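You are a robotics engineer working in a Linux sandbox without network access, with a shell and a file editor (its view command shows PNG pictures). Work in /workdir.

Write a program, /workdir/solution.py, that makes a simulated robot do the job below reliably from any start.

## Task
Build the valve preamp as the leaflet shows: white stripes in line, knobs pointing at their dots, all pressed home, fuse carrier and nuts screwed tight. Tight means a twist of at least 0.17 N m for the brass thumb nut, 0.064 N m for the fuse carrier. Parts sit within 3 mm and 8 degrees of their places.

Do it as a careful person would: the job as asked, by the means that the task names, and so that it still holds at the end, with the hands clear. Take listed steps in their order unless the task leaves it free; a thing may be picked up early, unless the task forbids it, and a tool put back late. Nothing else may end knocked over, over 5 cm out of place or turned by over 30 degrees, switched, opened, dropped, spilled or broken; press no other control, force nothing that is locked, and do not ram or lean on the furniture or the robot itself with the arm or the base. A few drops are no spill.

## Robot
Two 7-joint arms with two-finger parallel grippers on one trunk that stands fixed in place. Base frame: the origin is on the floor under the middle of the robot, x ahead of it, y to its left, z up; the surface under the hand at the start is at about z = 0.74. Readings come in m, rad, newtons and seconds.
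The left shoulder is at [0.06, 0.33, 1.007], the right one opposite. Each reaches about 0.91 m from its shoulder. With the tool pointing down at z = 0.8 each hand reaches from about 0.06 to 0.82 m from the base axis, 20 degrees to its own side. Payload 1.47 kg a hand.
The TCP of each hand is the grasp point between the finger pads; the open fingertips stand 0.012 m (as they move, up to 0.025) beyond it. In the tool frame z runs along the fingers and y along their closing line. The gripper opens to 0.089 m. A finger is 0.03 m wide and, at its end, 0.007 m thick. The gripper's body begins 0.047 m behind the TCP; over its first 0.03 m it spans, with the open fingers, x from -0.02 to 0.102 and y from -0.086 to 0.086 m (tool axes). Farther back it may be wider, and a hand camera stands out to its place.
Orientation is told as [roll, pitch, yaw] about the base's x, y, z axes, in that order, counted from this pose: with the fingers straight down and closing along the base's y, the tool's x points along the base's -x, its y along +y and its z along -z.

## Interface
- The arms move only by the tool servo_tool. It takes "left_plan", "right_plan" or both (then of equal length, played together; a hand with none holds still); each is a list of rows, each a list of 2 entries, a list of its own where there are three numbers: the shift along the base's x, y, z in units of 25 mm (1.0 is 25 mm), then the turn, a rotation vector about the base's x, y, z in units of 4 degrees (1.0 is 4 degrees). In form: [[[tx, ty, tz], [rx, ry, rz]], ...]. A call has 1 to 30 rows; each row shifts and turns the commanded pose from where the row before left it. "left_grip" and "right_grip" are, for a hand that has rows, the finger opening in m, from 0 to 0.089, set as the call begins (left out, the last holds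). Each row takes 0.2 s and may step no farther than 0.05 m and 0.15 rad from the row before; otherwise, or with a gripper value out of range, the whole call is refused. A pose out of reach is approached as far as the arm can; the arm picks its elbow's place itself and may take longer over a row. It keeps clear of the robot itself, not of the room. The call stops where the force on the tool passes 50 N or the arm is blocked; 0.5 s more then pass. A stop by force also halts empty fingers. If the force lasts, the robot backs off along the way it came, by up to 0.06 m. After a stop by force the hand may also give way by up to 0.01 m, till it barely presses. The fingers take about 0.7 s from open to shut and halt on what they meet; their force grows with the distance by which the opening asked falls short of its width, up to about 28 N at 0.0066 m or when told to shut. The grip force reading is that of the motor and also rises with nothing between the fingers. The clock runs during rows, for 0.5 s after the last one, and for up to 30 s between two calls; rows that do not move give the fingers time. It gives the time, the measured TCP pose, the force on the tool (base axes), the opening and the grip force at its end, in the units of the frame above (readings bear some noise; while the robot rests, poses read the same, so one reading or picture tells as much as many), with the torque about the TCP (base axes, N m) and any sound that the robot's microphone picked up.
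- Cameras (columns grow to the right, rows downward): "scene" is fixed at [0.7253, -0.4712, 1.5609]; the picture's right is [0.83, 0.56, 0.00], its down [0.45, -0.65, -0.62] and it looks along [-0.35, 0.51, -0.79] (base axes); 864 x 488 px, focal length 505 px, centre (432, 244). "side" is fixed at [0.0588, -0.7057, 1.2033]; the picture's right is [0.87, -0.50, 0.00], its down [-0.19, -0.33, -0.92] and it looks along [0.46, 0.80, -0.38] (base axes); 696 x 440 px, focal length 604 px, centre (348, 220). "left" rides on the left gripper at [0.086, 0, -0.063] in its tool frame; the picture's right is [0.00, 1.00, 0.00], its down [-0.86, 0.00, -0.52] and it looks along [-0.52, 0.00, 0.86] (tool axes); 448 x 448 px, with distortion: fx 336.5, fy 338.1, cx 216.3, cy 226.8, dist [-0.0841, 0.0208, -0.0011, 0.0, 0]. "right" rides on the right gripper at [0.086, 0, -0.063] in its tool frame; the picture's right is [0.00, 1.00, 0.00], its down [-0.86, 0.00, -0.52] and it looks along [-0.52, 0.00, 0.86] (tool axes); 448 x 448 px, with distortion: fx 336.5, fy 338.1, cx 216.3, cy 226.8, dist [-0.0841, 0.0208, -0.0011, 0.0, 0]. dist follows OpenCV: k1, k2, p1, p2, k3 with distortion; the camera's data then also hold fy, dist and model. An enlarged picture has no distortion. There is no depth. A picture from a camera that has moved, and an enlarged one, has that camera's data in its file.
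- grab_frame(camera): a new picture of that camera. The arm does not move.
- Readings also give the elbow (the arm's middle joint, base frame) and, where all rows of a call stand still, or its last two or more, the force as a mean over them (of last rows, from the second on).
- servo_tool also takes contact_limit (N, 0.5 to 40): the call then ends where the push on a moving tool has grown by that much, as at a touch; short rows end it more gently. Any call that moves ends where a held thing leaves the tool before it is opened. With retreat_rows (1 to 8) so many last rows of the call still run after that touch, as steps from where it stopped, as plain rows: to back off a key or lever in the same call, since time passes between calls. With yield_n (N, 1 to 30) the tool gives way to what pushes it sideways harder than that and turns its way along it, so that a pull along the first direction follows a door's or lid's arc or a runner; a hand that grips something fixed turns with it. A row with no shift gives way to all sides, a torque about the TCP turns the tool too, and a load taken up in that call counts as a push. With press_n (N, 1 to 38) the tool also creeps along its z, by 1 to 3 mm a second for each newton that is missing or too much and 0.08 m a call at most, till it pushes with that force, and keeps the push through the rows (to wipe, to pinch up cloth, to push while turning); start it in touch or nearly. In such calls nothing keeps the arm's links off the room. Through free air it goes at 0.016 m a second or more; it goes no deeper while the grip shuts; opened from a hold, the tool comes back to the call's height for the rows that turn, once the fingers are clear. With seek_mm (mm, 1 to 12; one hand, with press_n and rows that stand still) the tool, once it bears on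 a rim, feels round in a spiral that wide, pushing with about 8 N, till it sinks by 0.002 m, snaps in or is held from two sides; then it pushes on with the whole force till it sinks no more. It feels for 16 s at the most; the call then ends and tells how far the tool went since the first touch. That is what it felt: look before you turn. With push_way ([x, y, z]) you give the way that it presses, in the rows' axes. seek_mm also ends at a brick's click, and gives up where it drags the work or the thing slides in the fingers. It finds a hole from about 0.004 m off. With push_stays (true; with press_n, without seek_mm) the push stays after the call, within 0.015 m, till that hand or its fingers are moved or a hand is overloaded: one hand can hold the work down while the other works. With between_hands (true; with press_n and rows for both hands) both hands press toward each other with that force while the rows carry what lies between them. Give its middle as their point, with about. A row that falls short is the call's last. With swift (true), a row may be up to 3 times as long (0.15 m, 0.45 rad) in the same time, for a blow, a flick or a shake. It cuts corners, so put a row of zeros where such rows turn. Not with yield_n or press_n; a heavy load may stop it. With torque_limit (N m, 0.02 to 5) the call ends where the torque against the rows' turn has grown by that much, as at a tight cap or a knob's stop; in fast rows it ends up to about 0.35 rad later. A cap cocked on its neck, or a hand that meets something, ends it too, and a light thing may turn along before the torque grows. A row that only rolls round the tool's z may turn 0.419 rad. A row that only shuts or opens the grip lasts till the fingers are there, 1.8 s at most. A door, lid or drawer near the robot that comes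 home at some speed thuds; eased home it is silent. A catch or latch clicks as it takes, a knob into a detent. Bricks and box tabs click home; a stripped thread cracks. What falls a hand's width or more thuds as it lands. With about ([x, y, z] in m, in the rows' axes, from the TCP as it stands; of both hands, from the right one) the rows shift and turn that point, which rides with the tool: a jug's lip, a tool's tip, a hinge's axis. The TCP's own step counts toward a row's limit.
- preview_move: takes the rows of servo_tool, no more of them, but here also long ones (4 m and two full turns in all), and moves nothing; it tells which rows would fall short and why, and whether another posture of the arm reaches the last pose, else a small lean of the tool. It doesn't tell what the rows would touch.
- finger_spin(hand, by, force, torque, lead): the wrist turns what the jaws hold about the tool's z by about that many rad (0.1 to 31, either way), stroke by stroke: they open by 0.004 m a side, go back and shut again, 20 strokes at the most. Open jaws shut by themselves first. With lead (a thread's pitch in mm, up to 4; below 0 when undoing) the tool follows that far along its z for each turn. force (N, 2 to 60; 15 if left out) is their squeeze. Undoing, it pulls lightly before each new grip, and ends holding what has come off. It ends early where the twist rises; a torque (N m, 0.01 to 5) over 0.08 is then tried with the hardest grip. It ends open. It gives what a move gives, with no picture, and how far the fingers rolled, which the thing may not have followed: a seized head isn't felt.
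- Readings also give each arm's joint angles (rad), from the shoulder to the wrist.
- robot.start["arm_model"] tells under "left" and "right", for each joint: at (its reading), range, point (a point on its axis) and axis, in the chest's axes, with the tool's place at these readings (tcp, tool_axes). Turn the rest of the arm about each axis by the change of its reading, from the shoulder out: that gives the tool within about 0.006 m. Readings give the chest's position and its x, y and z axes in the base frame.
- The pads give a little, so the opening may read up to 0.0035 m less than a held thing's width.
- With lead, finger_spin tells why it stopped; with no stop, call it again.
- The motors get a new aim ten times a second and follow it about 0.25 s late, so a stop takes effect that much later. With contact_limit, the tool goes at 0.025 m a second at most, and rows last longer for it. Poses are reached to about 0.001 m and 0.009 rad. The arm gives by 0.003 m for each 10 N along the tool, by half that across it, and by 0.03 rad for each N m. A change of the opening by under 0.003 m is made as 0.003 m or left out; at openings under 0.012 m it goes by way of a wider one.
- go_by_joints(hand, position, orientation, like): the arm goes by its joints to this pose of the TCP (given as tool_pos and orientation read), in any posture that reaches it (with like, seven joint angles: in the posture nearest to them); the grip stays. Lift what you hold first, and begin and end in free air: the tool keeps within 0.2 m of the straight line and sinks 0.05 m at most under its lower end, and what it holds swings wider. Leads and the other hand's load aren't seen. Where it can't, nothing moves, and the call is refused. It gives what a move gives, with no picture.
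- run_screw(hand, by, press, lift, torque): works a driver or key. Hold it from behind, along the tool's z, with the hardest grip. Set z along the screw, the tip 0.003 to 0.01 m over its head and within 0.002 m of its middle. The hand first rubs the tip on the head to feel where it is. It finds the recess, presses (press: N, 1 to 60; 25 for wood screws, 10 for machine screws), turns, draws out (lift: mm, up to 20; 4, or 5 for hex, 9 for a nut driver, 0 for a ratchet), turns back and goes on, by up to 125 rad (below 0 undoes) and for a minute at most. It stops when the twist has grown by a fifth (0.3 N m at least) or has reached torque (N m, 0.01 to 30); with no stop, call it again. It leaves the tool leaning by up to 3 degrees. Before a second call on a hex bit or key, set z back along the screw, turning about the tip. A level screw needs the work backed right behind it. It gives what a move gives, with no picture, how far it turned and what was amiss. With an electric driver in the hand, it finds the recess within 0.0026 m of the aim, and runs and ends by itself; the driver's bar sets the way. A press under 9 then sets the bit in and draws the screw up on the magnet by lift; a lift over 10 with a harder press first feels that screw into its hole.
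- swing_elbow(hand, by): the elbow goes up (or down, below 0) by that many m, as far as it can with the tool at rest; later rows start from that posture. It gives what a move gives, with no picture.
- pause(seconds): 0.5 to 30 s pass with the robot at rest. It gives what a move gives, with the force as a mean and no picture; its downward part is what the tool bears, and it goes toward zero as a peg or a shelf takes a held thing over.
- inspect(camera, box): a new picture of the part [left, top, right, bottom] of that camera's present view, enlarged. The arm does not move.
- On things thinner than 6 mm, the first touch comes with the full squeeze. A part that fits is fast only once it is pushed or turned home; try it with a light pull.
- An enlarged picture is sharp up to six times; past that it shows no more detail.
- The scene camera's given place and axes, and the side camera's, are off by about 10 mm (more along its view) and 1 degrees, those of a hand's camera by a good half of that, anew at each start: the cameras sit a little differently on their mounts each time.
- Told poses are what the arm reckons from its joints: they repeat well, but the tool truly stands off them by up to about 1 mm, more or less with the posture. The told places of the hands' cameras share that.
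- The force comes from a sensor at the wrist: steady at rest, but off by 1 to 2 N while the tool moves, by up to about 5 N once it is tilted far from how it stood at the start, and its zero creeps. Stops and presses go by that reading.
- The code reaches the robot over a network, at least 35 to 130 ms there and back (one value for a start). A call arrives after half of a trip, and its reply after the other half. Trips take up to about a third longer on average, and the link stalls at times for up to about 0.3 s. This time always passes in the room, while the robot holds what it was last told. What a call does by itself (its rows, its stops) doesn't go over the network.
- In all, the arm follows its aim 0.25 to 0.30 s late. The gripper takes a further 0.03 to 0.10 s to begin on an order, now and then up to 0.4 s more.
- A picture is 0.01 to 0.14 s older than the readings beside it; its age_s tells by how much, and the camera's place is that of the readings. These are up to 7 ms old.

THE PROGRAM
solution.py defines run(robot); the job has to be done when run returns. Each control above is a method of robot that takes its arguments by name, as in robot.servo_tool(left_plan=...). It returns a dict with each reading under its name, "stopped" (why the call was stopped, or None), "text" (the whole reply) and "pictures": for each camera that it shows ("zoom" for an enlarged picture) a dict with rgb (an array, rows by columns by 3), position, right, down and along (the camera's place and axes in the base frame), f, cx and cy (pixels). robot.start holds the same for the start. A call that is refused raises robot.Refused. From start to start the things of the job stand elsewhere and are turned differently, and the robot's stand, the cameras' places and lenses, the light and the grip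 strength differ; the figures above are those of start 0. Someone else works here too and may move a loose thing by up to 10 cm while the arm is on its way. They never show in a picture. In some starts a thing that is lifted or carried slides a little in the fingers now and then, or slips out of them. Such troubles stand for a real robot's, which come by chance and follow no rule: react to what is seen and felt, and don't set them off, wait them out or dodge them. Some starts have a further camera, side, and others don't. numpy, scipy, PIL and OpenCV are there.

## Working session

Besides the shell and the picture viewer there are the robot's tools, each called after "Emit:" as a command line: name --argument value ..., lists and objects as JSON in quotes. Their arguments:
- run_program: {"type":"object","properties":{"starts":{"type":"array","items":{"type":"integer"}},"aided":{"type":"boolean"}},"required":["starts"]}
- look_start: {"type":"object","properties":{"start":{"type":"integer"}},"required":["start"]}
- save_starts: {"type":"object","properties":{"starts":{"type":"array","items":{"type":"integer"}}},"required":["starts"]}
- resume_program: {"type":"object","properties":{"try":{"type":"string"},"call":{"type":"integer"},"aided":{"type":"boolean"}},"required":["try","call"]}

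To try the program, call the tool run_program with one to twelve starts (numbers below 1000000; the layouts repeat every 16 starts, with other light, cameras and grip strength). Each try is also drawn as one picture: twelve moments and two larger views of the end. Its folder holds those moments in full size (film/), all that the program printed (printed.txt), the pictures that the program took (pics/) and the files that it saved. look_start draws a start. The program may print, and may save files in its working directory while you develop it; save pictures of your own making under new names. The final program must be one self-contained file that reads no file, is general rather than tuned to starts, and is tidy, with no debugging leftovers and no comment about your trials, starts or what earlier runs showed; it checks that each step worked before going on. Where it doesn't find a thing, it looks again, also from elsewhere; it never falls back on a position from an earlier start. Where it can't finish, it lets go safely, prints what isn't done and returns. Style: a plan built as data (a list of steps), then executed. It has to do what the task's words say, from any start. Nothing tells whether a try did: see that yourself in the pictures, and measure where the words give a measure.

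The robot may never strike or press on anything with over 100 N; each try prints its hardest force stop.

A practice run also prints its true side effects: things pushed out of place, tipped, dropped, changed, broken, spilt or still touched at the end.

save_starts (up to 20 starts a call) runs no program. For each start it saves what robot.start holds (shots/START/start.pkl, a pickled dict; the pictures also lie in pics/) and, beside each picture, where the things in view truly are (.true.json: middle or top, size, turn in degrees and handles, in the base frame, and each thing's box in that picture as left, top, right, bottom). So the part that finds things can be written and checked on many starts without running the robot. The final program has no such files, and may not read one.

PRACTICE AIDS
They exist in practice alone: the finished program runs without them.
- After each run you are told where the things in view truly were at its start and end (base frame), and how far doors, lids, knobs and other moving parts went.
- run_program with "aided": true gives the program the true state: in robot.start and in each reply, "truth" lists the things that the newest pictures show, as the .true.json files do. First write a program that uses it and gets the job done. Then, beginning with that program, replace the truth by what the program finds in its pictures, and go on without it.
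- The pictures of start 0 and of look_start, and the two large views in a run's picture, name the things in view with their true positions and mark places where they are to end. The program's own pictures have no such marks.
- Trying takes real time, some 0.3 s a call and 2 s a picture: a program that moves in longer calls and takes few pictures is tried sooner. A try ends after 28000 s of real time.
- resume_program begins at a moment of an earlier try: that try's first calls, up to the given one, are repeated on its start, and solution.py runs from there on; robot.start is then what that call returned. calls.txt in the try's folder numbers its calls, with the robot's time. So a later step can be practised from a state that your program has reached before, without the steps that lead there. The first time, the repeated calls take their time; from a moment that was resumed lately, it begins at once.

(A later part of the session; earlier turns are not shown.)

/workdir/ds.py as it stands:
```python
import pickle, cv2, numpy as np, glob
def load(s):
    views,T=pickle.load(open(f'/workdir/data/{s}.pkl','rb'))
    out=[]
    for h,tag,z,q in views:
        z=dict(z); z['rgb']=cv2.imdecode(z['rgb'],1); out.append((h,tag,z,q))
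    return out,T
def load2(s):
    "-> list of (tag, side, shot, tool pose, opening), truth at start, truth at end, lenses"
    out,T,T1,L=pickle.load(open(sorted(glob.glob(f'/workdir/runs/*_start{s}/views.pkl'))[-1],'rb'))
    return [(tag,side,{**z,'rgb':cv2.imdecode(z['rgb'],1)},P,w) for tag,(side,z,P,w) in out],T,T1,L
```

```bash
cd /workdir; cat src/c_hand.py src/d_sight.py
```

```text
# ---------------------------------------------------------------- moving a hand and taking pictures

class Trouble(Exception):
    """Something didn't go as planned; the step is tried again after a new look."""


class Link:
    """The robot, and its newest readings."""

    def __init__(self, robot):
        self.robot = robot
        self.readings = robot.start

    def call(self, control, **arguments):
        try:
            reply = getattr(self.robot, control)(**arguments)
        except self.robot.Refused as refusal:
            raise Trouble(f'{control} was refused: {refusal}') from None
        if 'left_tool_pos' in reply:
            self.readings = reply
        return reply


class Hand:
    """One arm with its gripper and camera."""

    def __init__(self, link, side):
        start = link.robot.start
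        self.link, self.side = link, side
        self.arm = Arm(start['arm_model'][side], frame(np.array(start['chest axes']).T, start['chest position']))
        self.home = self.arm.forward(HOME_POSTURE)[0]
        self.lens = start['pictures'][side]
        self.mount_error = np.zeros(7)
        self.load = np.zeros((0, 4))

    def reading(self, name):
        return np.array(self.link.readings[f'{self.side}_{name}'])

    @property
    def pose(self):
        roll, pitch, yaw = self.reading('orientation')
        R = about_z(yaw) @ rotation([0, pitch, 0]) @ rotation([roll, 0, 0]) @ FINGERS_DOWN
        return frame(R, self.reading('tool_pos'))

    @property
    def joints(self):
        return self.reading('joint angles')

    @property
    def opening(self):
        return float(self.reading('grip_width'))

    @property
    def balls(self):
        return np.vstack([hand_balls(self.opening), self.load])

    def play(self, poses=(), grip=None, wait=0, rest=1, **options):
        """Goes through the poses after `wait` still rows and before `rest` more; gives the last reply."""
        chain = [self.pose] * (wait + 1) + list(poses)
        chain += chain[-1:] * rest
        rows = [[((b[:3, 3] - a[:3, 3]) / 0.025).tolist(),
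                 (rotation_vector(b[:3, :3] @ a[:3, :3].T) / (4 * DEG)).tolist()] for a, b in zip(chain, chain[1:])]
        if grip is not None:
            options[f'{self.side}_grip'] = float(np.clip(grip, 0, FULL_OPENING))
        for first in range(0, len(rows), 30):
            reply = self.link.call('servo_tool', **{f'{self.side}_plan': rows[first:first + 30]}, **options)
            if reply['stopped']:
                break
        return reply

    def move(self, poses, **options):
        """A move through free air, which nothing should stop."""
        reply = self.play(poses, **options)
        if reply['stopped']:
            raise Trouble(f'the {self.side} hand was stopped: {reply["stopped"]}')
        if distance(self.pose[:3, 3], poses[-1][:3, 3]) > 0.008:
            raise Trouble(f'the {self.side} hand fell short')

    def settle(self, goal):
        """Takes out what is left of the error at a pose."""
        for _ in range(2):
            turn = rotation_vector(goal[:3, :3] @ self.pose[:3, :3].T)
            if distance(self.pose[:3, 3], goal[:3, 3]) < 0.6 * MM and np.linalg.norm(turn) < 0.4 * DEG:
                break
            self.move(straight(self.pose, goal))

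    def grip(self, opening):
        self.play(grip=opening, rest=5)

    def feel(self, goal, limit, step=0.005):
        """Goes straight to the goal; True if a touch ended the move before it."""
        reply = self.play(straight(self.pose, goal, step), contact_limit=limit)
        if reply['stopped'] and 'force on the tool changed' not in reply['stopped']:
            raise Trouble(f'the {self.side} hand was stopped: {reply["stopped"]}')
        return bool(reply['stopped'])

    def travel(self, goal, room, **options):
        way = route(self.arm, self.joints, self.pose, goal, self.balls, room)
        if way is None:
            raise Trouble(f'the {self.side} hand has no way there')
        self.move(way[0], **options)

    def park(self, room):
        """Brings the arm home, out of the other's way, and into its usual posture."""
        if np.abs(self.joints - HOME_POSTURE).max() < 0.15:
            return
        way = route(self.arm, self.joints, self.pose, self.home, self.balls, room)
        if way is None:
            self.play(straight(self.pose, moved(self.pose, max(1.08 - self.pose[2, 3], 0) * UP)))
        else:
            self.move(way[0])
        yaw = float(yaw_and_lean(self.home)[0])
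        self.link.call('go_by_joints', hand=self.side, position=self.home[:3, 3].tolist(),
                       orientation=[0.0, 0.0, yaw], like=HOME_POSTURE.tolist())

    def picture(self, box):
        shot = self.link.call('inspect', camera=self.side, box=[int(edge) for edge in box])['pictures']['zoom']
        return View(shot, self)

    def zoom(self, target, size):
        """An enlarged picture of a square of this size round the target."""
        local = point(inverse(self.pose @ CAMERA_MOUNT @ small_motion(self.mount_error)), *target)
        width, focal = self.lens['rgb'].shape[1], self.lens['f']
        half = min(max(focal * size / 2 / local[2], width / 12), width / 2)
        centre = np.clip(local[:2] / local[2] * focal + (self.lens['cx'], self.lens['cy']), half, width - half)
        return self.picture(np.r_[centre - half, centre + half])

    def tiles(self):
        """The whole view in four enlarged pictures."""
        width = self.lens['rgb'].shape[1]
        return [self.picture(np.r_[corner, corner + 0.53 * width]) for corner in grid(*[[0, 0.47 * width]] * 2)]


def small_motion(x):
    return frame(rotation(x[3:6]), x[:3])


def viewing_pose(eye, target, yaw):
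    """The tool pose near this yaw that puts the camera at the eye and aims it at the target."""
    upright = about_z(yaw) @ FINGERS_DOWN
    R = swing(upright @ CAMERA_MOUNT[:3, 2], unit(np.subtract(target, eye))) @ upright
    return frame(R, eye - R @ CAMERA_MOUNT[:3, 3])


# ---------------------------------------------------------------- pictures, and fitting outlines to them

class View:
    """A picture from a hand's camera, and where it was taken from."""

    def __init__(self, shot, hand):
        self.hand = hand
        self.told = frame(np.array([shot['right'], shot['down'], shot['along']]).T, shot['position'])
        self.told_focal, self.centre = shot['f'], np.array([shot['cx'], shot['cy']]) - 0.5
        self.image = cv2.GaussianBlur(np.sqrt(shot['rgb'].astype(np.float32) / 255 + 0.01), (0, 0), 0.8)
        self.grain = float(np.median(distance(self.image[::4, 2::4], self.image[::4, ::4])))
        self.tool, self.opening = hand.pose, hand.opening
        self.mask_fingers()

    def mask_fingers(self):
        self.clear = np.zeros(self.image.shape[:2], np.uint8)
        self.clear[3:-3, 3:-3] = 1
        for finger in np.split(finger_balls(self.opening), 2):
            swollen = finger[:, None, :3] + (finger[:, None, 3:] + 1.2 * MM) * np.r_[np.eye(3), -np.eye(3)]
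            for piece in (swollen[:15], swollen[15:24], swollen[22:]):
                corners = self.project(apply(self.tool, piece.reshape(-1, 3)))
                cv2.fillConvexPoly(self.clear, cv2.convexHull(np.clip(corners, -9999, 9999).astype(np.int32)), 0)

    @property
    def pose(self):
        return self.told @ small_motion(self.hand.mount_error)

    @property
    def eye(self):
        return self.pose[:3, 3]

    @property
    def focal(self):
        return self.told_focal * (1 + self.hand.mount_error[6])

    def project(self, points):
        pose = self.pose
        local = (points - pose[:3, 3]) @ pose[:3, :3]
        return local[..., :2] / np.maximum(local[..., 2:], MM) * self.focal + self.centre

    def sample(self, pixels, picture=None):
        picture = self.image if picture is None else picture
        flat = pixels.reshape(len(pixels), -1, 2).astype(np.float32)
        values = cv2.remap(picture, flat, None, cv2.INTER_LINEAR, borderMode=cv2.BORDER_REPLICATE)
        return values.reshape(pixels.shape[:-1] + picture.shape[2:])

    def shows(self, points, room):
        """Which of the points are in the picture, behind neither a finger nor a thing of the room."""
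        if not len(points):
            return np.zeros(0, bool)
        shown = self.sample(self.project(points), self.clear) > 0
        if room is not None and shown.any():
            shown[shown] = room.in_sight(points[shown], self.eye)
        return shown

    def trace(self, shape, T, room):
        """The seen points of a shape's outline, their pixels, and the directions across it there."""
        points, tangents, seen = shape.outline(point(inverse(T), *self.eye))
        points, tangents = apply(T, points), tangents @ T[:3, :3].T
        seen = seen & self.shows(points, room)
        pixels = self.project(points[seen])
        ahead = unit(self.project(points[seen] + 0.1 * MM * tangents[seen]) - pixels)
        return points[seen], pixels, ahead[:, ::-1] * [-1, 1]


def edge_cues(view, shape, T, room, spread):
    """Edge strengths along short lines across the outline, and how fast each line's middle moves
    with the shape's pose and with the camera's mount, in units of the spread."""
    points, pixels, across = view.trace(shape, T, room)
    if not len(points):
        return np.zeros((0, len(OFFSETS))), np.zeros((0, 6)), np.zeros((0, 7))
    local = apply(inverse(view.pose), points)
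    width = np.maximum(spread * view.focal / local[:, 2:], 0.9)
    line = pixels[:, None] + (width * (OFFSETS[:, None] + [-1 / 9, 0, 1 / 9]).ravel())[..., None] * across[:, None]
    half_step = (np.maximum(width / 12, 0.7) * across)[:, None]
    strength = distance(view.sample(line + half_step), view.sample(line - half_step)) * view.sample(line, view.clear)
    strength = strength.reshape(len(points), -1, 3).max(2)
    strength = (strength / (strength.max(1, keepdims=True) + 0.015 + 2 * view.grain)) ** 3
    outward = np.sum(across * (pixels - view.centre), 1, keepdims=True)
    slope = np.c_[across * view.focal, -outward] / local[:, 2:] / width
    in_room = slope @ view.pose[:3, :3].T
    by_pose = np.c_[in_room, np.cross(points - point(T, *shape.middle), in_room)]
    return strength, by_pose, np.c_[-slope, -np.cross(local, slope), outward / width]


OFFSETS = np.linspace(-3, 3, 19)
MOUNT_DOUBT = np.r_[[6 * MM] * 3, [0.01] * 3, 0.006]


def fit(shape, T, views, doubt, spreads, room=None, calibrate=()):
    """The pose near T at which the shape's outline lies on the pictures' edges.

    doubt tells how far T may be off (x, y, z and turns about them, or a 6 x 6 matrix of such
    motions); the edges are sought within ever smaller spreads, given in mm. The mounts of the
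    cameras on the hands in calibrate are corrected along with it.
    """
    motions = np.diag(doubt) if np.ndim(doubt) == 1 else doubt
    state = np.concatenate([np.zeros(6)] + [hand.mount_error / MOUNT_DOUBT for hand in calibrate])
    for spread in spreads:
        strengths, rates = [], []
        for view in views:
            strength, by_pose, by_mount = edge_cues(view, shape, T, room, spread * MM)
            strengths.append(strength)
            rates.append(np.hstack([by_pose @ motions] + [by_mount * MOUNT_DOUBT * (hand is view.hand)
                                                          for hand in calibrate]))
        strength, rate, step = np.vstack(strengths), np.vstack(rates), np.zeros(len(state))
        for _ in range(6):
            weight = strength * np.exp(-0.5 * (OFFSETS - (rate @ step)[:, None]) ** 2)
            total = weight.sum(1) + 1e-9
            weighted = rate.T * total / (total + 0.25) / 4
            step = np.linalg.solve(weighted @ rate + np.eye(len(state)), weighted @ (weight @ OFFSETS / total) - state)
        state += step
        motion, middle = motions @ step[:6], point(T, *shape.middle)
        T = frame(rotation(motion[3:]), middle + motion[:3]) @ moved(T, -middle)
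        for hand, error in zip(calibrate, state[6:].reshape(-1, 7)):
            hand.mount_error = error * MOUNT_DOUBT
    return T


def sharpness(across, along, grain):
    """Near 1 for a clear edge that runs the expected way, from the squared changes across and along it."""
    return across / (across + 5 * along + (0.012 + 1.5 * grain) ** 2)


def edge_match(view, shape, T, room):
    """The sharpness of the picture at each seen point of the shape's outline."""
    points, pixels, across = view.trace(shape, T, room)
    if not len(points):
        return np.zeros(0)
    slack = np.maximum(0.5 * MM * view.focal / distance(points, view.eye), 1)[:, None]
    line = pixels[:, None] + (slack * np.linspace(-1, 1, 5))[..., None] * across[:, None]
    changes = (distance(view.sample(line + way[:, None]), view.sample(line - way[:, None])) ** 2
               for way in (across, across[:, ::-1] * [-1, 1]))
    return sharpness(*changes, view.grain).max(1)


COLOURS = ['red', 'yellow', 'blue', 'dark', 'white']


def ramp(x, low, high):
    return np.clip((x - low) / (high - low), 0, 1)


def colour_match(image):
    """How much each pixel of a view's image looks like each of COLOURS, from 0 to 1."""
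    warm, cool = np.log(image[..., 0] / image[..., 1]), np.log(image[..., 2] / image[..., 1])
    bright = image.max(-1)
    red, blue = ramp(warm, 0.12, 0.28), ramp(cool, 0.1, 0.2)
    yellow = ramp(cool, -0.17, -0.33) * (1 - ramp(warm, 0.25, 0.4))
    dark = ramp(bright, 0.58, 0.38) * (1 - red) * (1 - blue)
    white = ramp(warm, -0.19, -0.09) * ramp(cool, -0.11, -0.05) * ramp(bright, 0.4, 0.55) * (1 - red) * (1 - blue)
    return np.stack([red, yellow, blue, dark, white], -1)


def likeness(shape, T, views, room):
    """How well the pictures agree with the shape at T: from 0, not at all, to 1."""
    edges, colours = [np.full(12, 0.4)], [np.full(3, 0.5)]
    for view in views:
        edges.append(edge_match(view, shape, T, room))
        points, colour, seen = shape.patches(point(inverse(T), *view.eye))
        points = apply(T, points)
        seen = seen & view.shows(points, room)
        if seen.any():
            colours.append(colour_match(view.sample(view.project(points[seen])))[np.arange(seen.sum()), colour[seen]])
    edge, colour = np.concatenate(edges).mean(), np.concatenate(colours).mean()
    return edge * (0.45 + 0.55 * min(colour / 0.6, 1)) if len(colours) > 1 else edge
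```

```bash
cd /workdir; cat src/e_shapes.py src/f_search.py
```

```text
# ---------------------------------------------------------------- shapes (measures in mm)

def ring(x, y, z, radius, count):
    """Points and tangents of a level circle."""
    angle = (np.arange(count) + 0.5) * 2 * np.pi / count
    outward = np.c_[np.cos(angle), np.sin(angle), 0 * angle]
    return np.c_[np.array([x, y, z]) + radius * outward, np.cross(UP, outward)]


def line(a, b, count):
    return np.c_[np.linspace(a, b, 2 * count + 1)[1::2], np.tile(unit(np.subtract(b, a)), (count, 1))]


def rectangle(x0, x1, y0, y1, z, spacing):
    corners = np.array([[x0, y0, z], [x1, y0, z], [x1, y1, z], [x0, y1, z], [x0, y0, z]], float)
    return np.vstack([line(a, b, int(distance(a, b) / spacing) + 2) for a, b in zip(corners, corners[1:])])


class Flat:
    """A thing known by lines on its upper side."""

    def __init__(self, *lines):
        lines = np.vstack(lines)
        self.points, self.tangents = lines[:, :3] * MM, lines[:, 3:]
        self.middle = np.median(self.points[:, 2]) * UP

    def outline(self, eye):
        leading = np.shape(eye)[:-1] + self.points.shape
        return np.broadcast_to(self.points, leading), np.broadcast_to(self.tangents, leading), np.ones(leading[:-1], bool)

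    def patches(self, eye):
        return np.zeros(np.shape(eye)[:-1] + (0, 3)), np.zeros(0, int), np.zeros(np.shape(eye)[:-1] + (0,), bool)


class Turned:
    """A part made of drums (low, high, radius, colour) along its z, from its foot up.

    rings are further circles (z, radius) on it, and dome is a bulb (z, radius, height) on its top.
    """

    def __init__(self, drums, rings=(), dome=None):
        self.drums = np.array([drum[:3] for drum in drums]) * MM
        self.colours = [drum[3] for drum in drums]
        self.dome = None if dome is None else np.array(dome) * MM
        self.length = self.drums[-1, 1] if dome is None else self.dome[0] + self.dome[2]
        self.radius = self.drums[:, 2].max()
        bulk = [(high - low) * radius * (colour != 'glass') for low, high, radius, colour in drums]
        self.main = int(np.argmax(bulk))
        self.middle = UP * self.drums[self.main, :2].mean()
        self.rims = Flat(*[ring(0, 0, z, radius, int(6 + radius)) for z, radius in rings])
        self.flanks = np.array([(z, radius) for low, high, radius in self.drums
                                for z in np.linspace(low, high, 2 * int((high - low) / 0.005) + 1)[1::2]])

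    def hides(self, points, eye, drums):
        """Which points are behind one of the drums."""
        ray = eye[..., None, :] - points
        nearest = -np.sum(points[..., :2] * ray[..., :2], -1) / (np.sum(ray[..., :2] ** 2, -1) + 1e-12)
        hidden = np.zeros(points.shape[:-1], bool)
        for low, high, radius in drums:
            a, b = ((z - points[..., 2]) / (ray[..., 2] + 1e-12) for z in (low + 0.1 * MM, high - 0.1 * MM))
            leave = np.maximum(a, b)
            t = np.clip(nearest, np.maximum(np.minimum(a, b), 0), leave)[..., None]
            hidden |= (leave > 0) & (distance(points[..., :2], -t * ray[..., :2]) < radius - 0.45 * MM)
        return hidden

    def outline(self, eye):
        """Points and tangents of the edges, and which of them show, for eyes in the part's frame."""
        points, tangents, _ = ([piece] for piece in self.rims.outline(eye))
        z, radius = self.flanks.T
        bearing = np.arctan2(eye[..., 1:2], eye[..., :1])
        spread = np.arccos(np.minimum(radius / (np.hypot(eye[..., :1], eye[..., 1:2]) + 1e-9), 1))
        for angle in (bearing - spread, bearing + spread):
            points.append(np.stack([radius * np.cos(angle), radius * np.sin(angle), z + 0 * angle], -1))
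            tangents.append(np.broadcast_to(UP, points[-1].shape))
        if self.dome is not None:
            centre, scale = self.dome[0] * UP, self.dome[[1, 1, 2]]
            circle, turn = ring(0, 0, 0, 1, 24), np.swapaxes(swing(UP, unit((eye - centre) / scale)), -1, -2)
            points.append(circle[:, :3] @ turn * scale + centre)
            tangents.append(unit(circle[:, 3:] @ turn * scale))
        points, tangents = np.concatenate(points, -2), np.concatenate(tangents, -2)
        seen = ~self.hides(points, eye, self.drums[[colour != 'glass' for colour in self.colours]])
        if self.dome is not None:
            seen[..., -24:] &= points[..., -24:, 2] > self.dome[0] - MM
        return points, tangents, seen

    def patches(self, eye):
        """Points within the coloured drums, their colours, and which of them no other drum hides."""
        points, colours, seen = [], [], []
        for k, ((low, high, radius), colour) in enumerate(zip(self.drums, self.colours)):
            if colour != 'glass' and (high - low) * radius > 60 * MM ** 2:
                count = 3 + int((high - low) * radius / (30 * MM ** 2)) // 2
                angle = 2.4 * np.arange(count)
                inside = np.c_[0.45 * radius * np.c_[np.cos(angle), np.sin(angle)],
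                               np.linspace(low, high, 2 * count + 1)[1::2]]
                points.append(np.broadcast_to(inside, np.shape(eye)[:-1] + inside.shape))
                colours += [COLOURS.index(colour)] * count
                others = [drum for drum, other in zip(self.drums, self.colours) if other != colour and drum[2] > 5 * MM]
                seen.append(~self.hides(points[-1], eye, others))
        return np.concatenate(points, -2), np.array(colours), np.concatenate(seen, -1)


OCTAL_BASE = [(0, 13, 3.7, 'dark'), (13, 28.6, 15.5, 'dark')]
OCTAL_RINGS = [(0, 3.2), (13, 15.4), (28.6, 15.3)]
SMALL_VALVE = Turned(OCTAL_BASE + [(29, 63, 13.7, 'glass')], OCTAL_RINGS + [(59.7, 11), (63.5, 13)], (63, 13.6, 10.3))
LARGE_VALVE = Turned(OCTAL_BASE + [(32, 79, 16.4, 'glass')], OCTAL_RINGS + [(75.7, 13.5), (79.5, 15.6)], (79, 16.3, 10.3))
TRANSFORMER = Turned([OCTAL_BASE[0], (13, 21, 15.4, 'dark'), (23, 57, 17, 'red'), (57, 59, 15.1, 'red')],
                     [(0, 3.2), (13, 15.3), (21, 15.3), (23, 17), (57, 17), (59, 15.1)])
CAN = Turned([(0, 82.7, 18.8, 'white')], [(0, 18.7), (12, 18.8), (70.3, 18.8), (82.7, 18.4), (83, 5.5), (0, 17.5)])
CAPACITOR = Turned([(0, 10, 4, 'dark'), (11.5, 52, 15, 'blue'), (52, 54, 11.2, 'white')], [(11.5, 14.8), (52, 15), (54, 11.2)])
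FUSE = Turned([(0, 21, 3.2, 'white'), (21, 37.6, 9.5, 'dark')], [(0, 2.6), (5.5, 3.2), (21, 3.2), (21, 9.5), (37.6, 9)])
NUT = Turned([(0.6, 15, 12.5, 'yellow'), (15, 16, 11.5, 'yellow')], [(0.6, 12.5), (15, 12.5), (16, 11.5), (0, 3.2)])
KNOBS = {colour: Turned([(0.6, 17.8, 12.5, colour), (17.8, 18.8, 11.5, colour)], [(0.6, 12.5), (17.8, 12.5), (0, 3.4)])
         for colour in ('red', 'blue', 'yellow')}

OCTAL_SOCKETS = [(-70, 58), (0, 58), (70, 58), (-90, 0)]
CHASSIS_LINES = [
    *[ring(x, y, 64, 16.3, 20) for x, y in OCTAL_SOCKETS],
    *[ring(x, 0, 62, 14.7, 20) for x in (-25, 40)],
    ring(100, 0, 74, 8.8, 12),
    rectangle(59, 119.2, -78, -45.6, 54.3, 8),
    rectangle(-139.4, 139.4, -94.6, 94.6, 49, 20)]
CHASSIS = Flat(*CHASSIS_LINES)
CHASSIS_DETAIL = Flat(
    *CHASSIS_LINES,
    *[ring(x + dx, y + dy, 64, 1.4, 5) for x, y in OCTAL_SOCKETS for dx, dy in ring(0, 0, 0, 8.75, 8)[:, :2]],
    *[ring(x, 0, 62, 4.6, 10) for x in (-25, 40)],
    *[ring(x, -39, 50, 1.4, 6) for x in (-100, -45, 10)],
    ring(100, 0, 74, 4, 10))
GUARD = Flat(rectangle(-136, 136, -20, 20, 8, 12), *[ring(x, 0, 8, 4, 8) for x in (-122, 122)],
             *[line((x + dx, -13, 8.5), (x + dx, 13, 8.5), 2) for x in range(-96, 97, 12) for dx in (-2.35, 2.35)])

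# The mat with what is fixed on it: two racks (x, y, half length, top) and the leaflet's stand.
RACKS = [(-220, -5, 135, 16), (220, -40, 100, 24)]
RACK_HOLES = [(-220, y, 16) for y in (-110, -40, 30, 100)] + [(220, y, 24) for y in (-110, -40, 30)]
BENCH = Flat(rectangle(-397, 397, -167, 357, 0, 25), line((-210, 160, 3), (210, 160, 3), 20),
             *[rectangle(x - 25, x + 25, y - half, y + half, top, 12) for x, y, half, top in RACKS])


# ---------------------------------------------------------------- searching the table

class Lookout:
    """The pictures taken from one spot, turned to look straight down and boiled down to maps:
    how sharp an edge is near for each of eight directions, then how well each colour matches."""

    SIZE, PIXEL, DIRECTIONS = 800, 1.4 * MM, 8

    def __init__(self, views):
        self.views, self.eye = views, views[0].eye
        self.focal = (self.eye[2] - MAT) / self.PIXEL
        self.maps = np.zeros((self.DIRECTIONS + len(COLOURS), self.SIZE, self.SIZE), np.int8)
        self.clear = np.zeros((self.SIZE, self.SIZE), bool)
        corners = np.c_[grid([-0.1, 0.1], [-0.1, 0.1]), [MAT - self.eye[2]] * 4] + self.eye
        for view in views:
            warp = cv2.getPerspectiveTransform(*(np.float32(camera.project(corners)) for camera in (view, self)))
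            clear = cv2.warpPerspective(view.clear, warp, self.clear.shape, flags=cv2.INTER_NEAREST)
            left, top, width, height = cv2.boundingRect(clear)
            box = np.s_[top:top + height, left:left + width]
            smooth = cv2.GaussianBlur(view.image, (0, 0), 0.35 * view.focal / self.focal)
            image = cv2.warpPerspective(smooth, warp, self.clear.shape, borderMode=cv2.BORDER_REPLICATE)[box]
            fresh = (clear[box] > 0) & ~self.clear[box]
            for layer, values in zip(self.maps, self.layers(image, view.grain)):
                layer[box][fresh] = 200 * (values[fresh] - 0.5)
            self.clear[box] |= fresh

    def layers(self, image, grain):
        dx, dy = (cv2.Sobel(image, cv2.CV_32F, *order, scale=0.25) for order in ((1, 0), (0, 1)))
        xx, xy, yy = ((a * b) @ np.ones(3, np.float32) for a, b in ((dx, dx), (dx, dy), (dy, dy)))
        for angle in np.arange(self.DIRECTIONS) * np.pi / self.DIRECTIONS:
            c, s = np.float32([np.cos(angle), np.sin(angle)])
            along = c * c * xx + 2 * c * s * xy + s * s * yy
            sharp = sharpness(xx + yy - along, along, grain + 0.025)
            yield cv2.GaussianBlur(cv2.dilate(sharp, np.ones((3, 3))), (0, 0), 0.8)
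        yield from np.moveaxis(colour_match(image), -1, 0)

    def project(self, points):
        return (points[..., :2] - self.eye[:2]) * self.focal / (self.eye[2] - points[..., 2:]) + self.SIZE / 2

    def index(self, points):
        """Where the points are in a flattened map."""
        return np.clip(np.rint(self.project(points)), 0, self.SIZE - 1).astype(np.int32) @ np.int32([1, self.SIZE])

    def scores(self, shape, turns, places):
        """Summed edge and colour clues, and their counts, for each turn of the shape round each of
        these places of its middle, which lie close together."""
        centre = places.mean(0)
        eye, into_room = (self.eye - centre) @ turns + shape.middle, np.swapaxes(turns, -1, -2)
        points, tangents, edge_seen = shape.outline(eye)
        points = (points - shape.middle) @ into_room + centre
        ahead = self.project(points + MM * tangents @ into_room) - self.project(points)
        directions = np.rint(np.arctan2(ahead[..., 1], ahead[..., 0]) / np.pi * self.DIRECTIONS) % self.DIRECTIONS
        patches, colours, patch_seen = shape.patches(eye)
        patches = (patches - shape.middle) @ into_room + centre
        shifts = self.index(places) - self.index(centre)
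        result = []
        for spots, layer, seen in ((points, directions, edge_seen), (patches, self.DIRECTIONS + colours, patch_seen)):
            spots = (self.index(spots) + layer * self.SIZE ** 2).astype(np.int32)
            sums = [self.maps.take(row[shown, None] + shifts, mode='clip').sum(0) for row, shown in zip(spots, seen)]
            result += [np.array(sums) / 200, np.repeat(seen.sum(1)[:, None], len(places), 1)]
        return np.array(result)


def search(shape, turns, places, lookouts, room, count):
    """The likeliest few (score, pose) of the shape, turned by one of turns, with its middle at one of places."""
    if isinstance(shape, Turned) and len(places):
        layer = Lookout.DIRECTIONS + COLOURS.index(shape.colours[shape.main])
        clues = np.array([lookout.maps[layer].take(lookout.index(places)) for lookout in lookouts], float)
        places = places[clues.sum(0) > -25 * (clues != 0).sum(0)]
    if not len(places):
        return []
    totals = np.zeros((4, len(turns), len(places)))
    cells = np.unique(np.c_[places[:, :2] // 0.07, places[:, 2] // 0.02], axis=0, return_inverse=True)[1].ravel()
    for lookout in lookouts:
        shown = lookout.clear.take(lookout.index(places))
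        if room is not None and shown.any():
            shown[shown] = room.in_sight(places[shown] + 0.005 * UP, lookout.eye)
        for cell in np.unique(cells[shown]):
            chosen = np.flatnonzero(shown & (cells == cell))
            totals[..., chosen] += lookout.scores(shape, turns, places[chosen])
    scores = (totals[0] - 15) / (totals[1] + 60) + 0.4 * totals[2] / (totals[3] + 8)
    best, found = scores.max(0), []
    while len(found) < count and best.max() > -1:
        k = best.argmax()
        turn = turns[scores[:, k].argmax()]
        found.append((best[k], frame(turn, places[k] - turn @ shape.middle)))
        best[distance(places, places[k]) < 0.02] = -1
    return found
```

```bash
cd /workdir; cat src/g_scene.py src/h_plan.py
```

```text
# ---------------------------------------------------------------- the parts and the scene

def bar(a, b, facing, count):
    """Points along a white mark that faces this way; it runs in the plane x = 0."""
    return np.c_[line(a, b, count)[:, :3] * MM, np.tile(facing, (count, 1))]


BASE_STRIPE = np.vstack([bar((0, -16, 15), (0, -16, 28), (0, -1, 0), 4), bar((0, -15.2, 28.7), (0, -15.8, 28.7), UP, 2)])
BODY_STRIPE = np.vstack([bar((0, -17.4, 25), (0, -17.4, 56), (0, -1, 0), 4), bar((0, -10, 59.3), (0, -16, 59.3), UP, 3)])
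POINTER = bar((0, 3, 19), (0, 11, 19), UP, 5)


@dataclass(eq=False)
class Kind:
    name: str
    shape: Turned
    count: int
    mark: np.ndarray = None
    spigot: float = 0.0

    def stances(self):
        """The ways it can rest on a level top: (tilt, height of its foot)."""
        shape = self.shape
        stances = [(90 * DEG, shape.radius)]
        if shape.dome is None:
            stances.append((np.pi, shape.length))
        if not self.spigot:
            stances.append((0.0, 0.0))
        elif self.spigot < 0.015:
            stances += [(25 * DEG, 1.5 * MM), (50 * DEG, 3 * MM), (100 * DEG, shape.radius + 9 * MM)]
        return stances


KINDS = {kind.name: kind for kind in [
    Kind('capacitor', CAPACITOR, 2, None, 0.010),
    Kind('transformer', TRANSFORMER, 1, BODY_STRIPE, 0.013),
    *[Kind(f'{colour} knob', shape, 1, POINTER) for colour, shape in KNOBS.items()],
    Kind('nut', NUT, 2),
    Kind('large valve', LARGE_VALVE, 1, BASE_STRIPE, 0.013),
    Kind('can', CAN, 2),
    Kind('small valve', SMALL_VALVE, 2, BASE_STRIPE, 0.013),
    Kind('fuse carrier', FUSE, 1, None, 0.021)]}


@dataclass(eq=False)
class Part:
    kind: Kind
    pose: np.ndarray
    marked: bool = False


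def find_mark(mark, T, views, room):
    """The turn about its own axis that puts a part's white mark where it is seen, and how plainly."""
    angles = np.arange(0, 360, 2) * DEG
    turned = T @ frame(about_z(angles))
    points, facing = apply(turned, mark[:, :3]), mark[:, 3:] @ np.swapaxes(turned[:, :3, :3], -1, -2)
    evidence, weight = np.zeros(len(angles)), np.full(len(angles), 3.0)
    for view in views:
        left, centre, right = (view.sample(view.project(points + side * MM * turned[:, None, :3, 0])).min(-1)
                               for side in (-2.2, 0, 2.2))
        seen = view.shows(points.reshape(-1, 3), room).reshape(centre.shape)
        seen = seen * ramp(np.sum(facing * unit(view.eye - points), -1), 0.1, 0.4)
        evidence += (seen * np.clip(centre - np.maximum(left, right), -0.03, 0.2)).sum(1)
        weight += seen.sum(1)
    evidence = ndimage.gaussian_filter1d(evidence / weight, 1.5, mode='wrap')
    return angles[evidence.argmax()], evidence.max()


def drum_prisms(shape, T):
    axis = T[:3, 2]
    upright, lying = abs(axis[2]), np.hypot(*axis[:2])
    drums = shape.drums.copy()
    drums[-1, 1] = shape.length
    return [prism(level(*point(T, 0, 0, (low + high) / 2), np.arctan2(axis[1], axis[0])),
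                  (high - low) / 2 * lying, radius * (1 - upright),
                  point(T, 0, 0, (low + high) / 2)[2] + (high - low) / 2 * upright + radius * lying, radius * upright)
            for low, high, radius in drums]


def overlap(a, b):
    """Whether two parts would be in the same place."""
    def core(part):
        inset = min(part.kind.shape.radius, part.kind.shape.length / 2)
        return apply(part.pose, np.linspace(inset, part.kind.shape.length - inset, 8)[:, None] * UP)

    return distance(core(a)[:, None], core(b)).min() < 0.7 * (a.kind.shape.radius + b.kind.shape.radius)


def sunk(drums, T, room, share):
    """Whether the drums' axis would come nearer to the room's things than this share of their radius."""
    low, high, radius = drums[drums[:, 1] - drums[:, 0] > 5 * MM].T
    axis = np.linspace(low, high, 5)[1:4, :, None] * T[:3, 2] + T[:3, 3]
    return room.overlap(axis, share * np.minimum(radius, (high - low) / 4)).any()


class Scene:
    """Where everything is, as last seen."""

    def __init__(self):
        self.bench = self.chassis = self.guard = None
        self.loose = []
        self.fitted = {}

    def room(self, without=()):
        def on(T, x, y, half_x, half_y, top, rounding=0, yaw=0.0, slope=0.0):
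            return prism(T @ level(x * MM, y * MM, 0, yaw), half_x * MM, half_y * MM, T[2, 3] + top * MM, rounding * MM, slope)

        bench, chassis = self.bench, self.chassis
        prisms = [
            on(bench, 0, 95, 400, 265, 0),
            *[on(bench, x, y, 25, half, top) for x, y, half, top in RACKS],
            *[on(bench, 360, y, 25, 6, 14) for y in (-90, 90)],
            on(bench, 0, 233, 75, 212, 135, yaw=np.pi / 2, slope=1.8),
            on(bench, 0, 330, 212, 25, 270),
            on(chassis, 0, 0, 140, 95, 50),
            *[on(chassis, x, 0, 6, 97, 54) for x in (-146, 146)],
            on(chassis, 89, -62, 34, 20, 54),
            *[on(chassis, x, y, 0, 0, 64, 16.3) for x, y in OCTAL_SOCKETS],
            *[on(chassis, x, 0, 0, 0, 62, 14.7) for x in (-25, 40)],
            on(chassis, 100, 0, 0, 0, 74, 8.8),
            *[on(chassis, x, -58, 0, 0, 67, 4) for x in (-100, -45, 10)],
            *[on(chassis, x, 58, 0, 0, top, radius) for x in (-122, 122) for top, radius in ((146, 6), (165, 3))]]
        if self.guard is not None and 'guard' not in without:
            prisms.append(on(self.guard, 0, 0, 136, 20, 8))
        for part in self.loose:
            if part not in without:
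                prisms += drum_prisms(part.kind.shape, part.pose)
        for place, part in self.fitted.items():
            if place not in without:
                prisms += drum_prisms(part.kind.shape, chassis @ part.pose)
        return Room(prisms)

    def rack_poses(self, kind):
        """Where a part of this kind would stand in each hole of the racks that takes it."""
        return [self.bench @ frame(p=np.array(hole) * MM - kind.spigot * UP)
                for hole in RACK_HOLES if 0 < kind.spigot < hole[2] * MM]

    def guesses(self, kind, lookouts, room):
        """Poses in which the pictures may show a part of this kind."""
        places = grid(np.arange(-0.54, 0.54, 0.0035), np.arange(-0.27, 0.42, 0.0035), [0])
        places = apply(self.bench, places[(np.abs(places[:, 0]) > 0.212) | (places[:, 1] < 0.16)])
        places[:, 2] = self.room(self.loose + ['guard']).height(places)
        places = places[(places[:, 2] < MAT + 0.068) & (room.height(places) == places[:, 2])]
        shape, guesses = kind.shape, self.rack_poses(kind)
        on_chassis = places[:, 2] > MAT + 0.04
        for region, count in ((places[~on_chassis], 3 + 3 * kind.count), (places[on_chassis], 2)):
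            found = []
            for tilt, foot in kind.stances():
                turns = about_z(np.arange(0, 360, 15 if 0 < tilt < np.pi else 360) * DEG) @ rotation([0, tilt, 0])
                middles = region + (foot + np.cos(tilt) * shape.middle[2]) * UP
                found += search(shape, turns, middles, lookouts, room, count)
            found.sort(key=lambda guess: -guess[0])
            for pose in [pose for score, pose in found if not sunk(shape.drums[[shape.main]], pose, room, 0.1)][:count]:
                turns = about_z(np.arange(-12, 13, 3) * DEG) @ pose[:3, :3]
                middles = point(pose, *shape.middle) + grid(*[np.linspace(-6, 6, 9) * MM] * 2, [0])
                guesses += [pose for score, pose in search(shape, turns, middles, lookouts, room, 1)]
        return guesses

    def find_parts(self, lookouts):
        """Finds anew all the parts that aren't fitted yet, the plainest kinds first."""
        self.loose, self.rated = [], []
        views = [view for lookout in lookouts for view in lookout.views]
        for kind in KINDS.values():
            wanted = kind.count - sum(part.kind is kind for part in self.fitted.values())
            room = self.room()
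            rated = [examine(kind, pose, views, room) for pose in (self.guesses(kind, lookouts, room) if wanted else [])]
            self.rated += rated
            for score, part in sorted(rated, key=lambda entry: -entry[0]):
                if wanted and score > 0.44 and not any(overlap(part, other) for other in self.loose):
                    wanted -= 1
                    self.loose.append(part)


def examine(kind, T, views, room, spreads=(2, 1.4, 1, 0.7)):
    """Fits a part to the pictures, starting from T; gives its likeness and the part."""
    shape = kind.shape
    views = [view for view in views if view.shows(apply(T, np.linspace(0, shape.length, 3)[:, None] * UP), None).any()]
    if not views:
        return 0.0, Part(kind, T)
    tilting = 0.01 if abs(T[2, 2]) > 0.995 else 0.08
    T = fit(shape, T, views, [3 * MM, 3 * MM, MM, tilting, tilting, 0.1], spreads, room)
    if sunk(shape.drums[1:] if kind.spigot and T[2, 2] > 0.95 else shape.drums, T, room, 0.2):
        return 0.0, Part(kind, T)
    poses = [T] if kind.spigot or T[2, 2] > 0.9 else [T, T @ frame(rotation([np.pi, 0, 0]), shape.length * UP)]
    rated = []
    for pose in poses:
        score = likeness(shape, pose, views, room)
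        if shape.length < 0.02:
            pointer = ramp(find_mark(POINTER, pose, views, room)[1], 0.02, 0.06)
            score += 0.1 * pointer * (1 if kind.mark is POINTER else -1)
        rated.append((score, Part(kind, pose)))
    return max(rated, key=lambda entry: entry[0])


# ---------------------------------------------------------------- choosing grips and moves

TURNS = 24
SPINS = frame(about_z(np.arange(TURNS) * 2 * np.pi / TURNS))
SPIN_SUMS = (np.arange(TURNS)[:, None] + np.arange(TURNS)) % TURNS
FINGER_PLAY = 3.5 * MM
MOVE_COST = 4.0


@dataclass
class Grip:
    """The tool's frame in the part's, how wide the part is there, and how poor a hold that is."""
    frame: np.ndarray
    width: float
    cost: float

    @property
    def opening(self):
        return min(self.width + 2 * FINGER_PLAY + 0.008 * (self.width > 0.05), FULL_OPENING)

    @property
    def balls(self):
        """The hand, with its fingers both open and shut on the part."""
        return np.vstack([finger_balls(self.opening), finger_balls(self.width)[:9], HOUSING_BALLS + [0, 0, 0, 3 * MM]])


def grip_at(R, tips, width, cost):
    return Grip(frame(R, np.array(tips) - tip_depth(width) * R[:, 2]), width, cost)


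def side_grip(shape, slant, depth, level_at):
    """A grip across a turned part with the fingers slanted from its axis, their tips' middle this far
    past the axis and this high up it; None if the pads would hold too little of it."""
    R = rotation([0, -slant, 0]) @ FINGERS_DOWN
    tips = [np.sign(slant) * depth, 0, level_at]
    z = np.arange(0, shape.length, 0.5 * MM)
    radius = np.max([r * ((z >= low) & (z <= high)) for low, high, r in shape.drums], 0)
    across, _, along = ((z[:, None] * UP - tips) @ R).T
    inset = np.minimum(PAD_HALF_WIDTH - np.abs(across), np.minimum(-along, PAD_LENGTH + along))
    widest = np.max(radius * (inset > -2 * MM))
    held = z[(inset > 1.5 * MM) & (radius > widest - 0.3 * MM)]
    if widest < 0.009 or len(held) < 12:
        return None
    lever = abs(held.mean() - shape.length / 2) * abs(np.sin(slant))
    return grip_at(R, tips, 2 * widest, 0.012 / np.ptp(held) + lever / 0.04)


def grips_on(shape):
    """Grips across a turned part at all slants, and from end to end."""
    low = shape.drums[shape.drums[:, 2] > 0.009, 0].min()
    levels = np.linspace(low + 2.5 * MM, shape.length - 5 * MM, 7)
    depths = shape.radius - np.array([2, 4.5, 7]) * MM
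    grips = []
    for slant in np.array([0, 20, 35, 42, 50, 58, 70, 90, 110, 125, 135, 145, 160]) * DEG:
        for sign in ((1, -1) if slant else (1,)):
            for depth in (depths - PAD_HALF_WIDTH * abs(np.cos(slant)) if slant > 0.5 else [0]):
                for level_at in (levels if slant < 2 else shape.length + low - levels):
                    grips.append(side_grip(shape, sign * slant, depth, level_at))
    if shape.length < FULL_OPENING - 0.005:
        for sign in (1, -1):
            R = np.array([[0, sign, 0], [0, 0, sign], [1, 0, 0]], float).T
            grips += [grip_at(R, [depth, 0, shape.length / 2], shape.length, 3 + 0.008 / depth) for depth in depths]
    return [grip for grip in grips if grip]


@dataclass(eq=False)
class Rest:
    """A pose in which a part may be left, and from what height it may be let go."""
    pose: np.ndarray
    drop: float = 0.0
    hole: float = 0.0


@dataclass
class Move:
    hand: Hand
    grip: Grip
    rest: Rest
    pick: np.ndarray
    put: np.ndarray


def rests_for(kind, scene, room):
    """Free holes of the racks, and free spots on the mat to stand or lay the part on."""
    shape = kind.shape
    rests = [Rest(pose, kind.spigot - 7 * MM, kind.spigot) for pose in scene.rack_poses(kind)
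             if not room.overlap(point(pose, 0, 0, kind.spigot + shape.radius + 0.003), shape.radius + 0.002)]
    spots = apply(scene.bench, grid(np.arange(-0.36, 0.37, 0.02), np.arange(-0.135, 0.25, 0.02), [0]))
    sizes = np.arange(0.01, 0.1, 0.005)
    space = np.array([room.overlap(spots + (size / 3 + MM) * UP, size / 3) == 0 for size in sizes[:1]][0], float)
    rim = ring(0, 0, 0.004, 1, 24)[:, :3] * [1, 1, 0]
    for size in sizes:
        space[(space >= size - 0.006) | (space == 1)] = size
        space[room.overlap(spots[:, None] + size * rim + 0.004 * UP).any(1) & (space == size)] -= 0.005
    return rests
```

```bash
cd /workdir; cat dev/lab.py dev/t_find.py dev/cal.py dev/t_flat.py
```

```text
"dev harness: loads src modules in one namespace and builds Views from the datasets"
import sys,glob,os,pickle,time; sys.path[:0]=['/workdir','/workdir/dev']
import ds; from mont import mont
TABLE=0.74; MAT=0.752
for f in sorted(glob.glob('/workdir/src/*.py')): exec(compile(open(f).read(),f,'exec'),globals())
np.set_printoptions(precision=2,suppress=True,linewidth=220)
class FakeHand:
    def __init__(s,side): s.side=side; s.mount_error=np.zeros(7)
def dataset(s,cal=True,tags=None):
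    V,T,T1,L=ds.load2(s); H={k:FakeHand(k) for k in('left','right')}; out={}; C=None
    if cal and os.path.exists(f'/workdir/data/cal{s}.pkl'):
        C,H['left'].mount_error,H['right'].mount_error=pickle.load(open(f'/workdir/data/cal{s}.pkl','rb'))
    for tag,side,z,P,w in V:
        if tags is not None and tag not in tags: continue
        h=H[side]; h.pose=P; h.opening=w; v=View(z,h); v.rgb=z['rgb']; out.setdefault(tag,[]).append(v)
    return out,T,H,C,T1
def draw(v,shape,T,room=None,im=None,col=(0,255,255),r=1):
    im=(np.clip(v.image**2*1.0,0,1)**.75*255).astype(np.uint8)[...,::-1].copy() if im is None else im
    for u in v.trace(shape,T,room)[1]: cv2.circle(im,tuple(np.round(u*16).astype(int)),r*10,col,-1,cv2.LINE_AA,4)
    return im
def plane(v,T,xr,yr,res):
    X,Y=np.meshgrid(np.arange(xr[0],xr[1],res),np.arange(yr[1],yr[0],-res)); uv=v.project(apply(T,np.stack([X,Y,0*X],-1).reshape(-1,3)).reshape(X.shape+(3,))).astype(np.float32)
    return cv2.remap(v.rgb,uv,None,cv2.INTER_CUBIC)[...,::-1].copy()
STARTS=[s for s in range(16,32) if glob.glob(f'/workdir/runs/*_start{s}/views.pkl')]
def shape_of(name):
    for k,v in (('small v',SMALL_VALVE),('large v',LARGE_VALVE),('transformer',TRANSFORMER),('screening',CAN),('capacitor',CAPACITOR),('fuse',FUSE),('nut',NUT),*[(c+' pointer',KNOBS[c]) for c in KNOBS]):
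        if k in name: return v
def bench_of(T):
    a,b=np.array(T[4]['centre']),np.array(T[9]['centre']); yaw=np.arctan2(*(b-a)[1::-1]); B=level(*(a+b)[:2]/2,.752,yaw); return moved(B,-.03*B[:3,1])
def gt(s): return pickle.load(open(f'/workdir/data/gt{s}.pkl','rb'))
from lab import *
def lookouts_of(vs): return [Lookout(vs[i:i+4]) for i in range(0,len(vs),4)]
def setup(s,tags=('first','survey')):
    V,T,H,C,_=dataset(s,tags=tags); L=lookouts_of(V['first']+V['survey']); vs=V['first']+V['survey']; sc=Scene(); sc.chassis=C
    B0=bench_of(T); t=time.time()
    f=search(BENCH,about_z(np.arange(-110,-70,1)*DEG),grid(C[0,3]+np.arange(-.1,.1,.004),C[1,3]+np.arange(-.1,.1,.004),[MAT+BENCH.middle[2]]),L,None,2)
    sc.bench=fit(BENCH,f[0][1],vs,[.004,.004,1e-4,1e-4,1e-4,.02],[3,2,1,.7])
    pl=apply(sc.bench,grid(np.arange(-.54,.54,.004),np.arange(-.2,.3,.004),[.0185]))
    g=search(GUARD,about_z(np.arange(0,180,3)*DEG),pl[::1],L[5:],None,2)
    sc.guard=fit(GUARD,g[0][1],vs,[.004,.004,.002,1e-3,1e-3,.03],[2,1.5,1,.7])
    print(s,'bench',['%.2f'%a for a,_ in f],(sc.bench[:2,3]-B0[:2,3])*1e3,'%.2f'%((heading(sc.bench)-heading(B0))/DEG),'guard',['%.2f'%a for a,_ in g],(point(sc.guard,0,0,.004)-T[1]['centre'])*1e3,'%.1fs'%(time.time()-t))
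    return sc,L,V,T
if __name__=='__main__':
  for s in [int(a) for a in sys.argv[1:]]:
    sc,L,V,T=setup(s); G=gt(s); t=time.time(); sc.find_parts(L); o=[]
    score={id(p):a for a,p in sc.rated}; used=set()
    for k,P in G.items():
        sh=shape_of(T[k]['name']); c=point(P,0,0,sh.length/2); m=[p for p in sc.loose if p.kind.shape is sh and distance(point(p.pose,0,0,sh.length/2),c)<.012]
        nm=T[k]['name'].split()[-1][:3]
        if not m: o.append(f'MISS {nm}{k}'); continue
        p=m[0]; used.add(id(p)); e=distance(point(p.pose,0,0,sh.length/2),c)*1e3; a=np.degrees(np.arccos(np.clip(p.pose[:3,2]@P[:3,2],-1,1)))
        false=max([x for x,q in sc.rated if q.kind is p.kind and not any(overlap(q,r) for r in sc.loose)] or [0])
        o.append('%s %d/%d%s'%(nm,100*score[id(p)],100*false,' !%.1fmm %.0fdeg'%(e,a) if e>1.5 or a>3 else ''))
    print('  ',*o,[('FALSE',p.kind.name,p.pose[:3,3],'%.2f'%score[id(p)]) for p in sc.loose if id(p) not in used],'%.0fs'%(time.time()-t))
from lab import *
for s in [int(a) for a in sys.argv[1:]] or STARTS:
    V,T,H,_,_=dataset(s,False,('first','survey','cal')); ch=T[0]; C0=level(*ch['centre'][:2],.752,ch['yaw']*DEG)
    vs=V['first']+V['survey']+V['cal']; t=time.time()
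    room=Room([prism(moved(C0,point(C0,x,.058,0)-C0[:3,3]),0,0,.9,.006) for x in(-.122,.122)])
    d=[.01,.01,.0001,.0001,.0001,.03]
    o=[]
    for h in H.values():
        w=[v for v in vs if v.hand is h]
        C=fit(CHASSIS,C0,w,d,[8,6,5,4,3,2,1.5,1],room,[h]); [v.mask_fingers() for v in w]
        C=fit(CHASSIS_DETAIL,C,w,d,[1,.7,.5,.4],room,[h])
        o+=[(C[:2,3]-C0[:2,3])*1e3,'%.2f'%(wrap(heading(C)-heading(C0))/DEG),h.mount_error*1e3,'%.2f'%np.concatenate([edge_match(v,CHASSIS_DETAIL,C,room) for v in w]).mean()]
    print(s,*o)
    pickle.dump((C,H['left'].mount_error,H['right'].mount_error),open(f'/workdir/data/cal{s}.pkl','wb'))
from lab import *
for s in STARTS:
    V,T,H,C,_=dataset(s,False,['first']); o=[]
    for side in H:
        t=time.time(); vs=[v for v in V['first'] if v.hand.side==side]; L=Lookout(vs); t1=time.time()
        places=grid(np.arange(.33,.76,.005),np.arange(-.25,.25,.005),[MAT+CHASSIS.middle[2]])
        f=search(CHASSIS,about_z(np.arange(0,360,3)*DEG),places,[L],None,3); t2=time.time()
        P=f[0][1]; o+=[['%.2f'%a for a,_ in f],(P[:2,3]-T[0]['centre'][:2])*1e3,'%.0f'%(wrap(heading(P)-T[0]['yaw']*DEG)/DEG),'%.1f %.1f'%(t1-t,t2-t1)]
    print(s,*o)
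m=L.maps.astype(int)+100
mont([m[:8].max(0).astype(np.uint8),np.dstack([m[10],m[9],m[8]]).astype(np.uint8),m[11].astype(np.uint8),m[12].astype(np.uint8)],2,'/workdir/v/a.png',.8)
```

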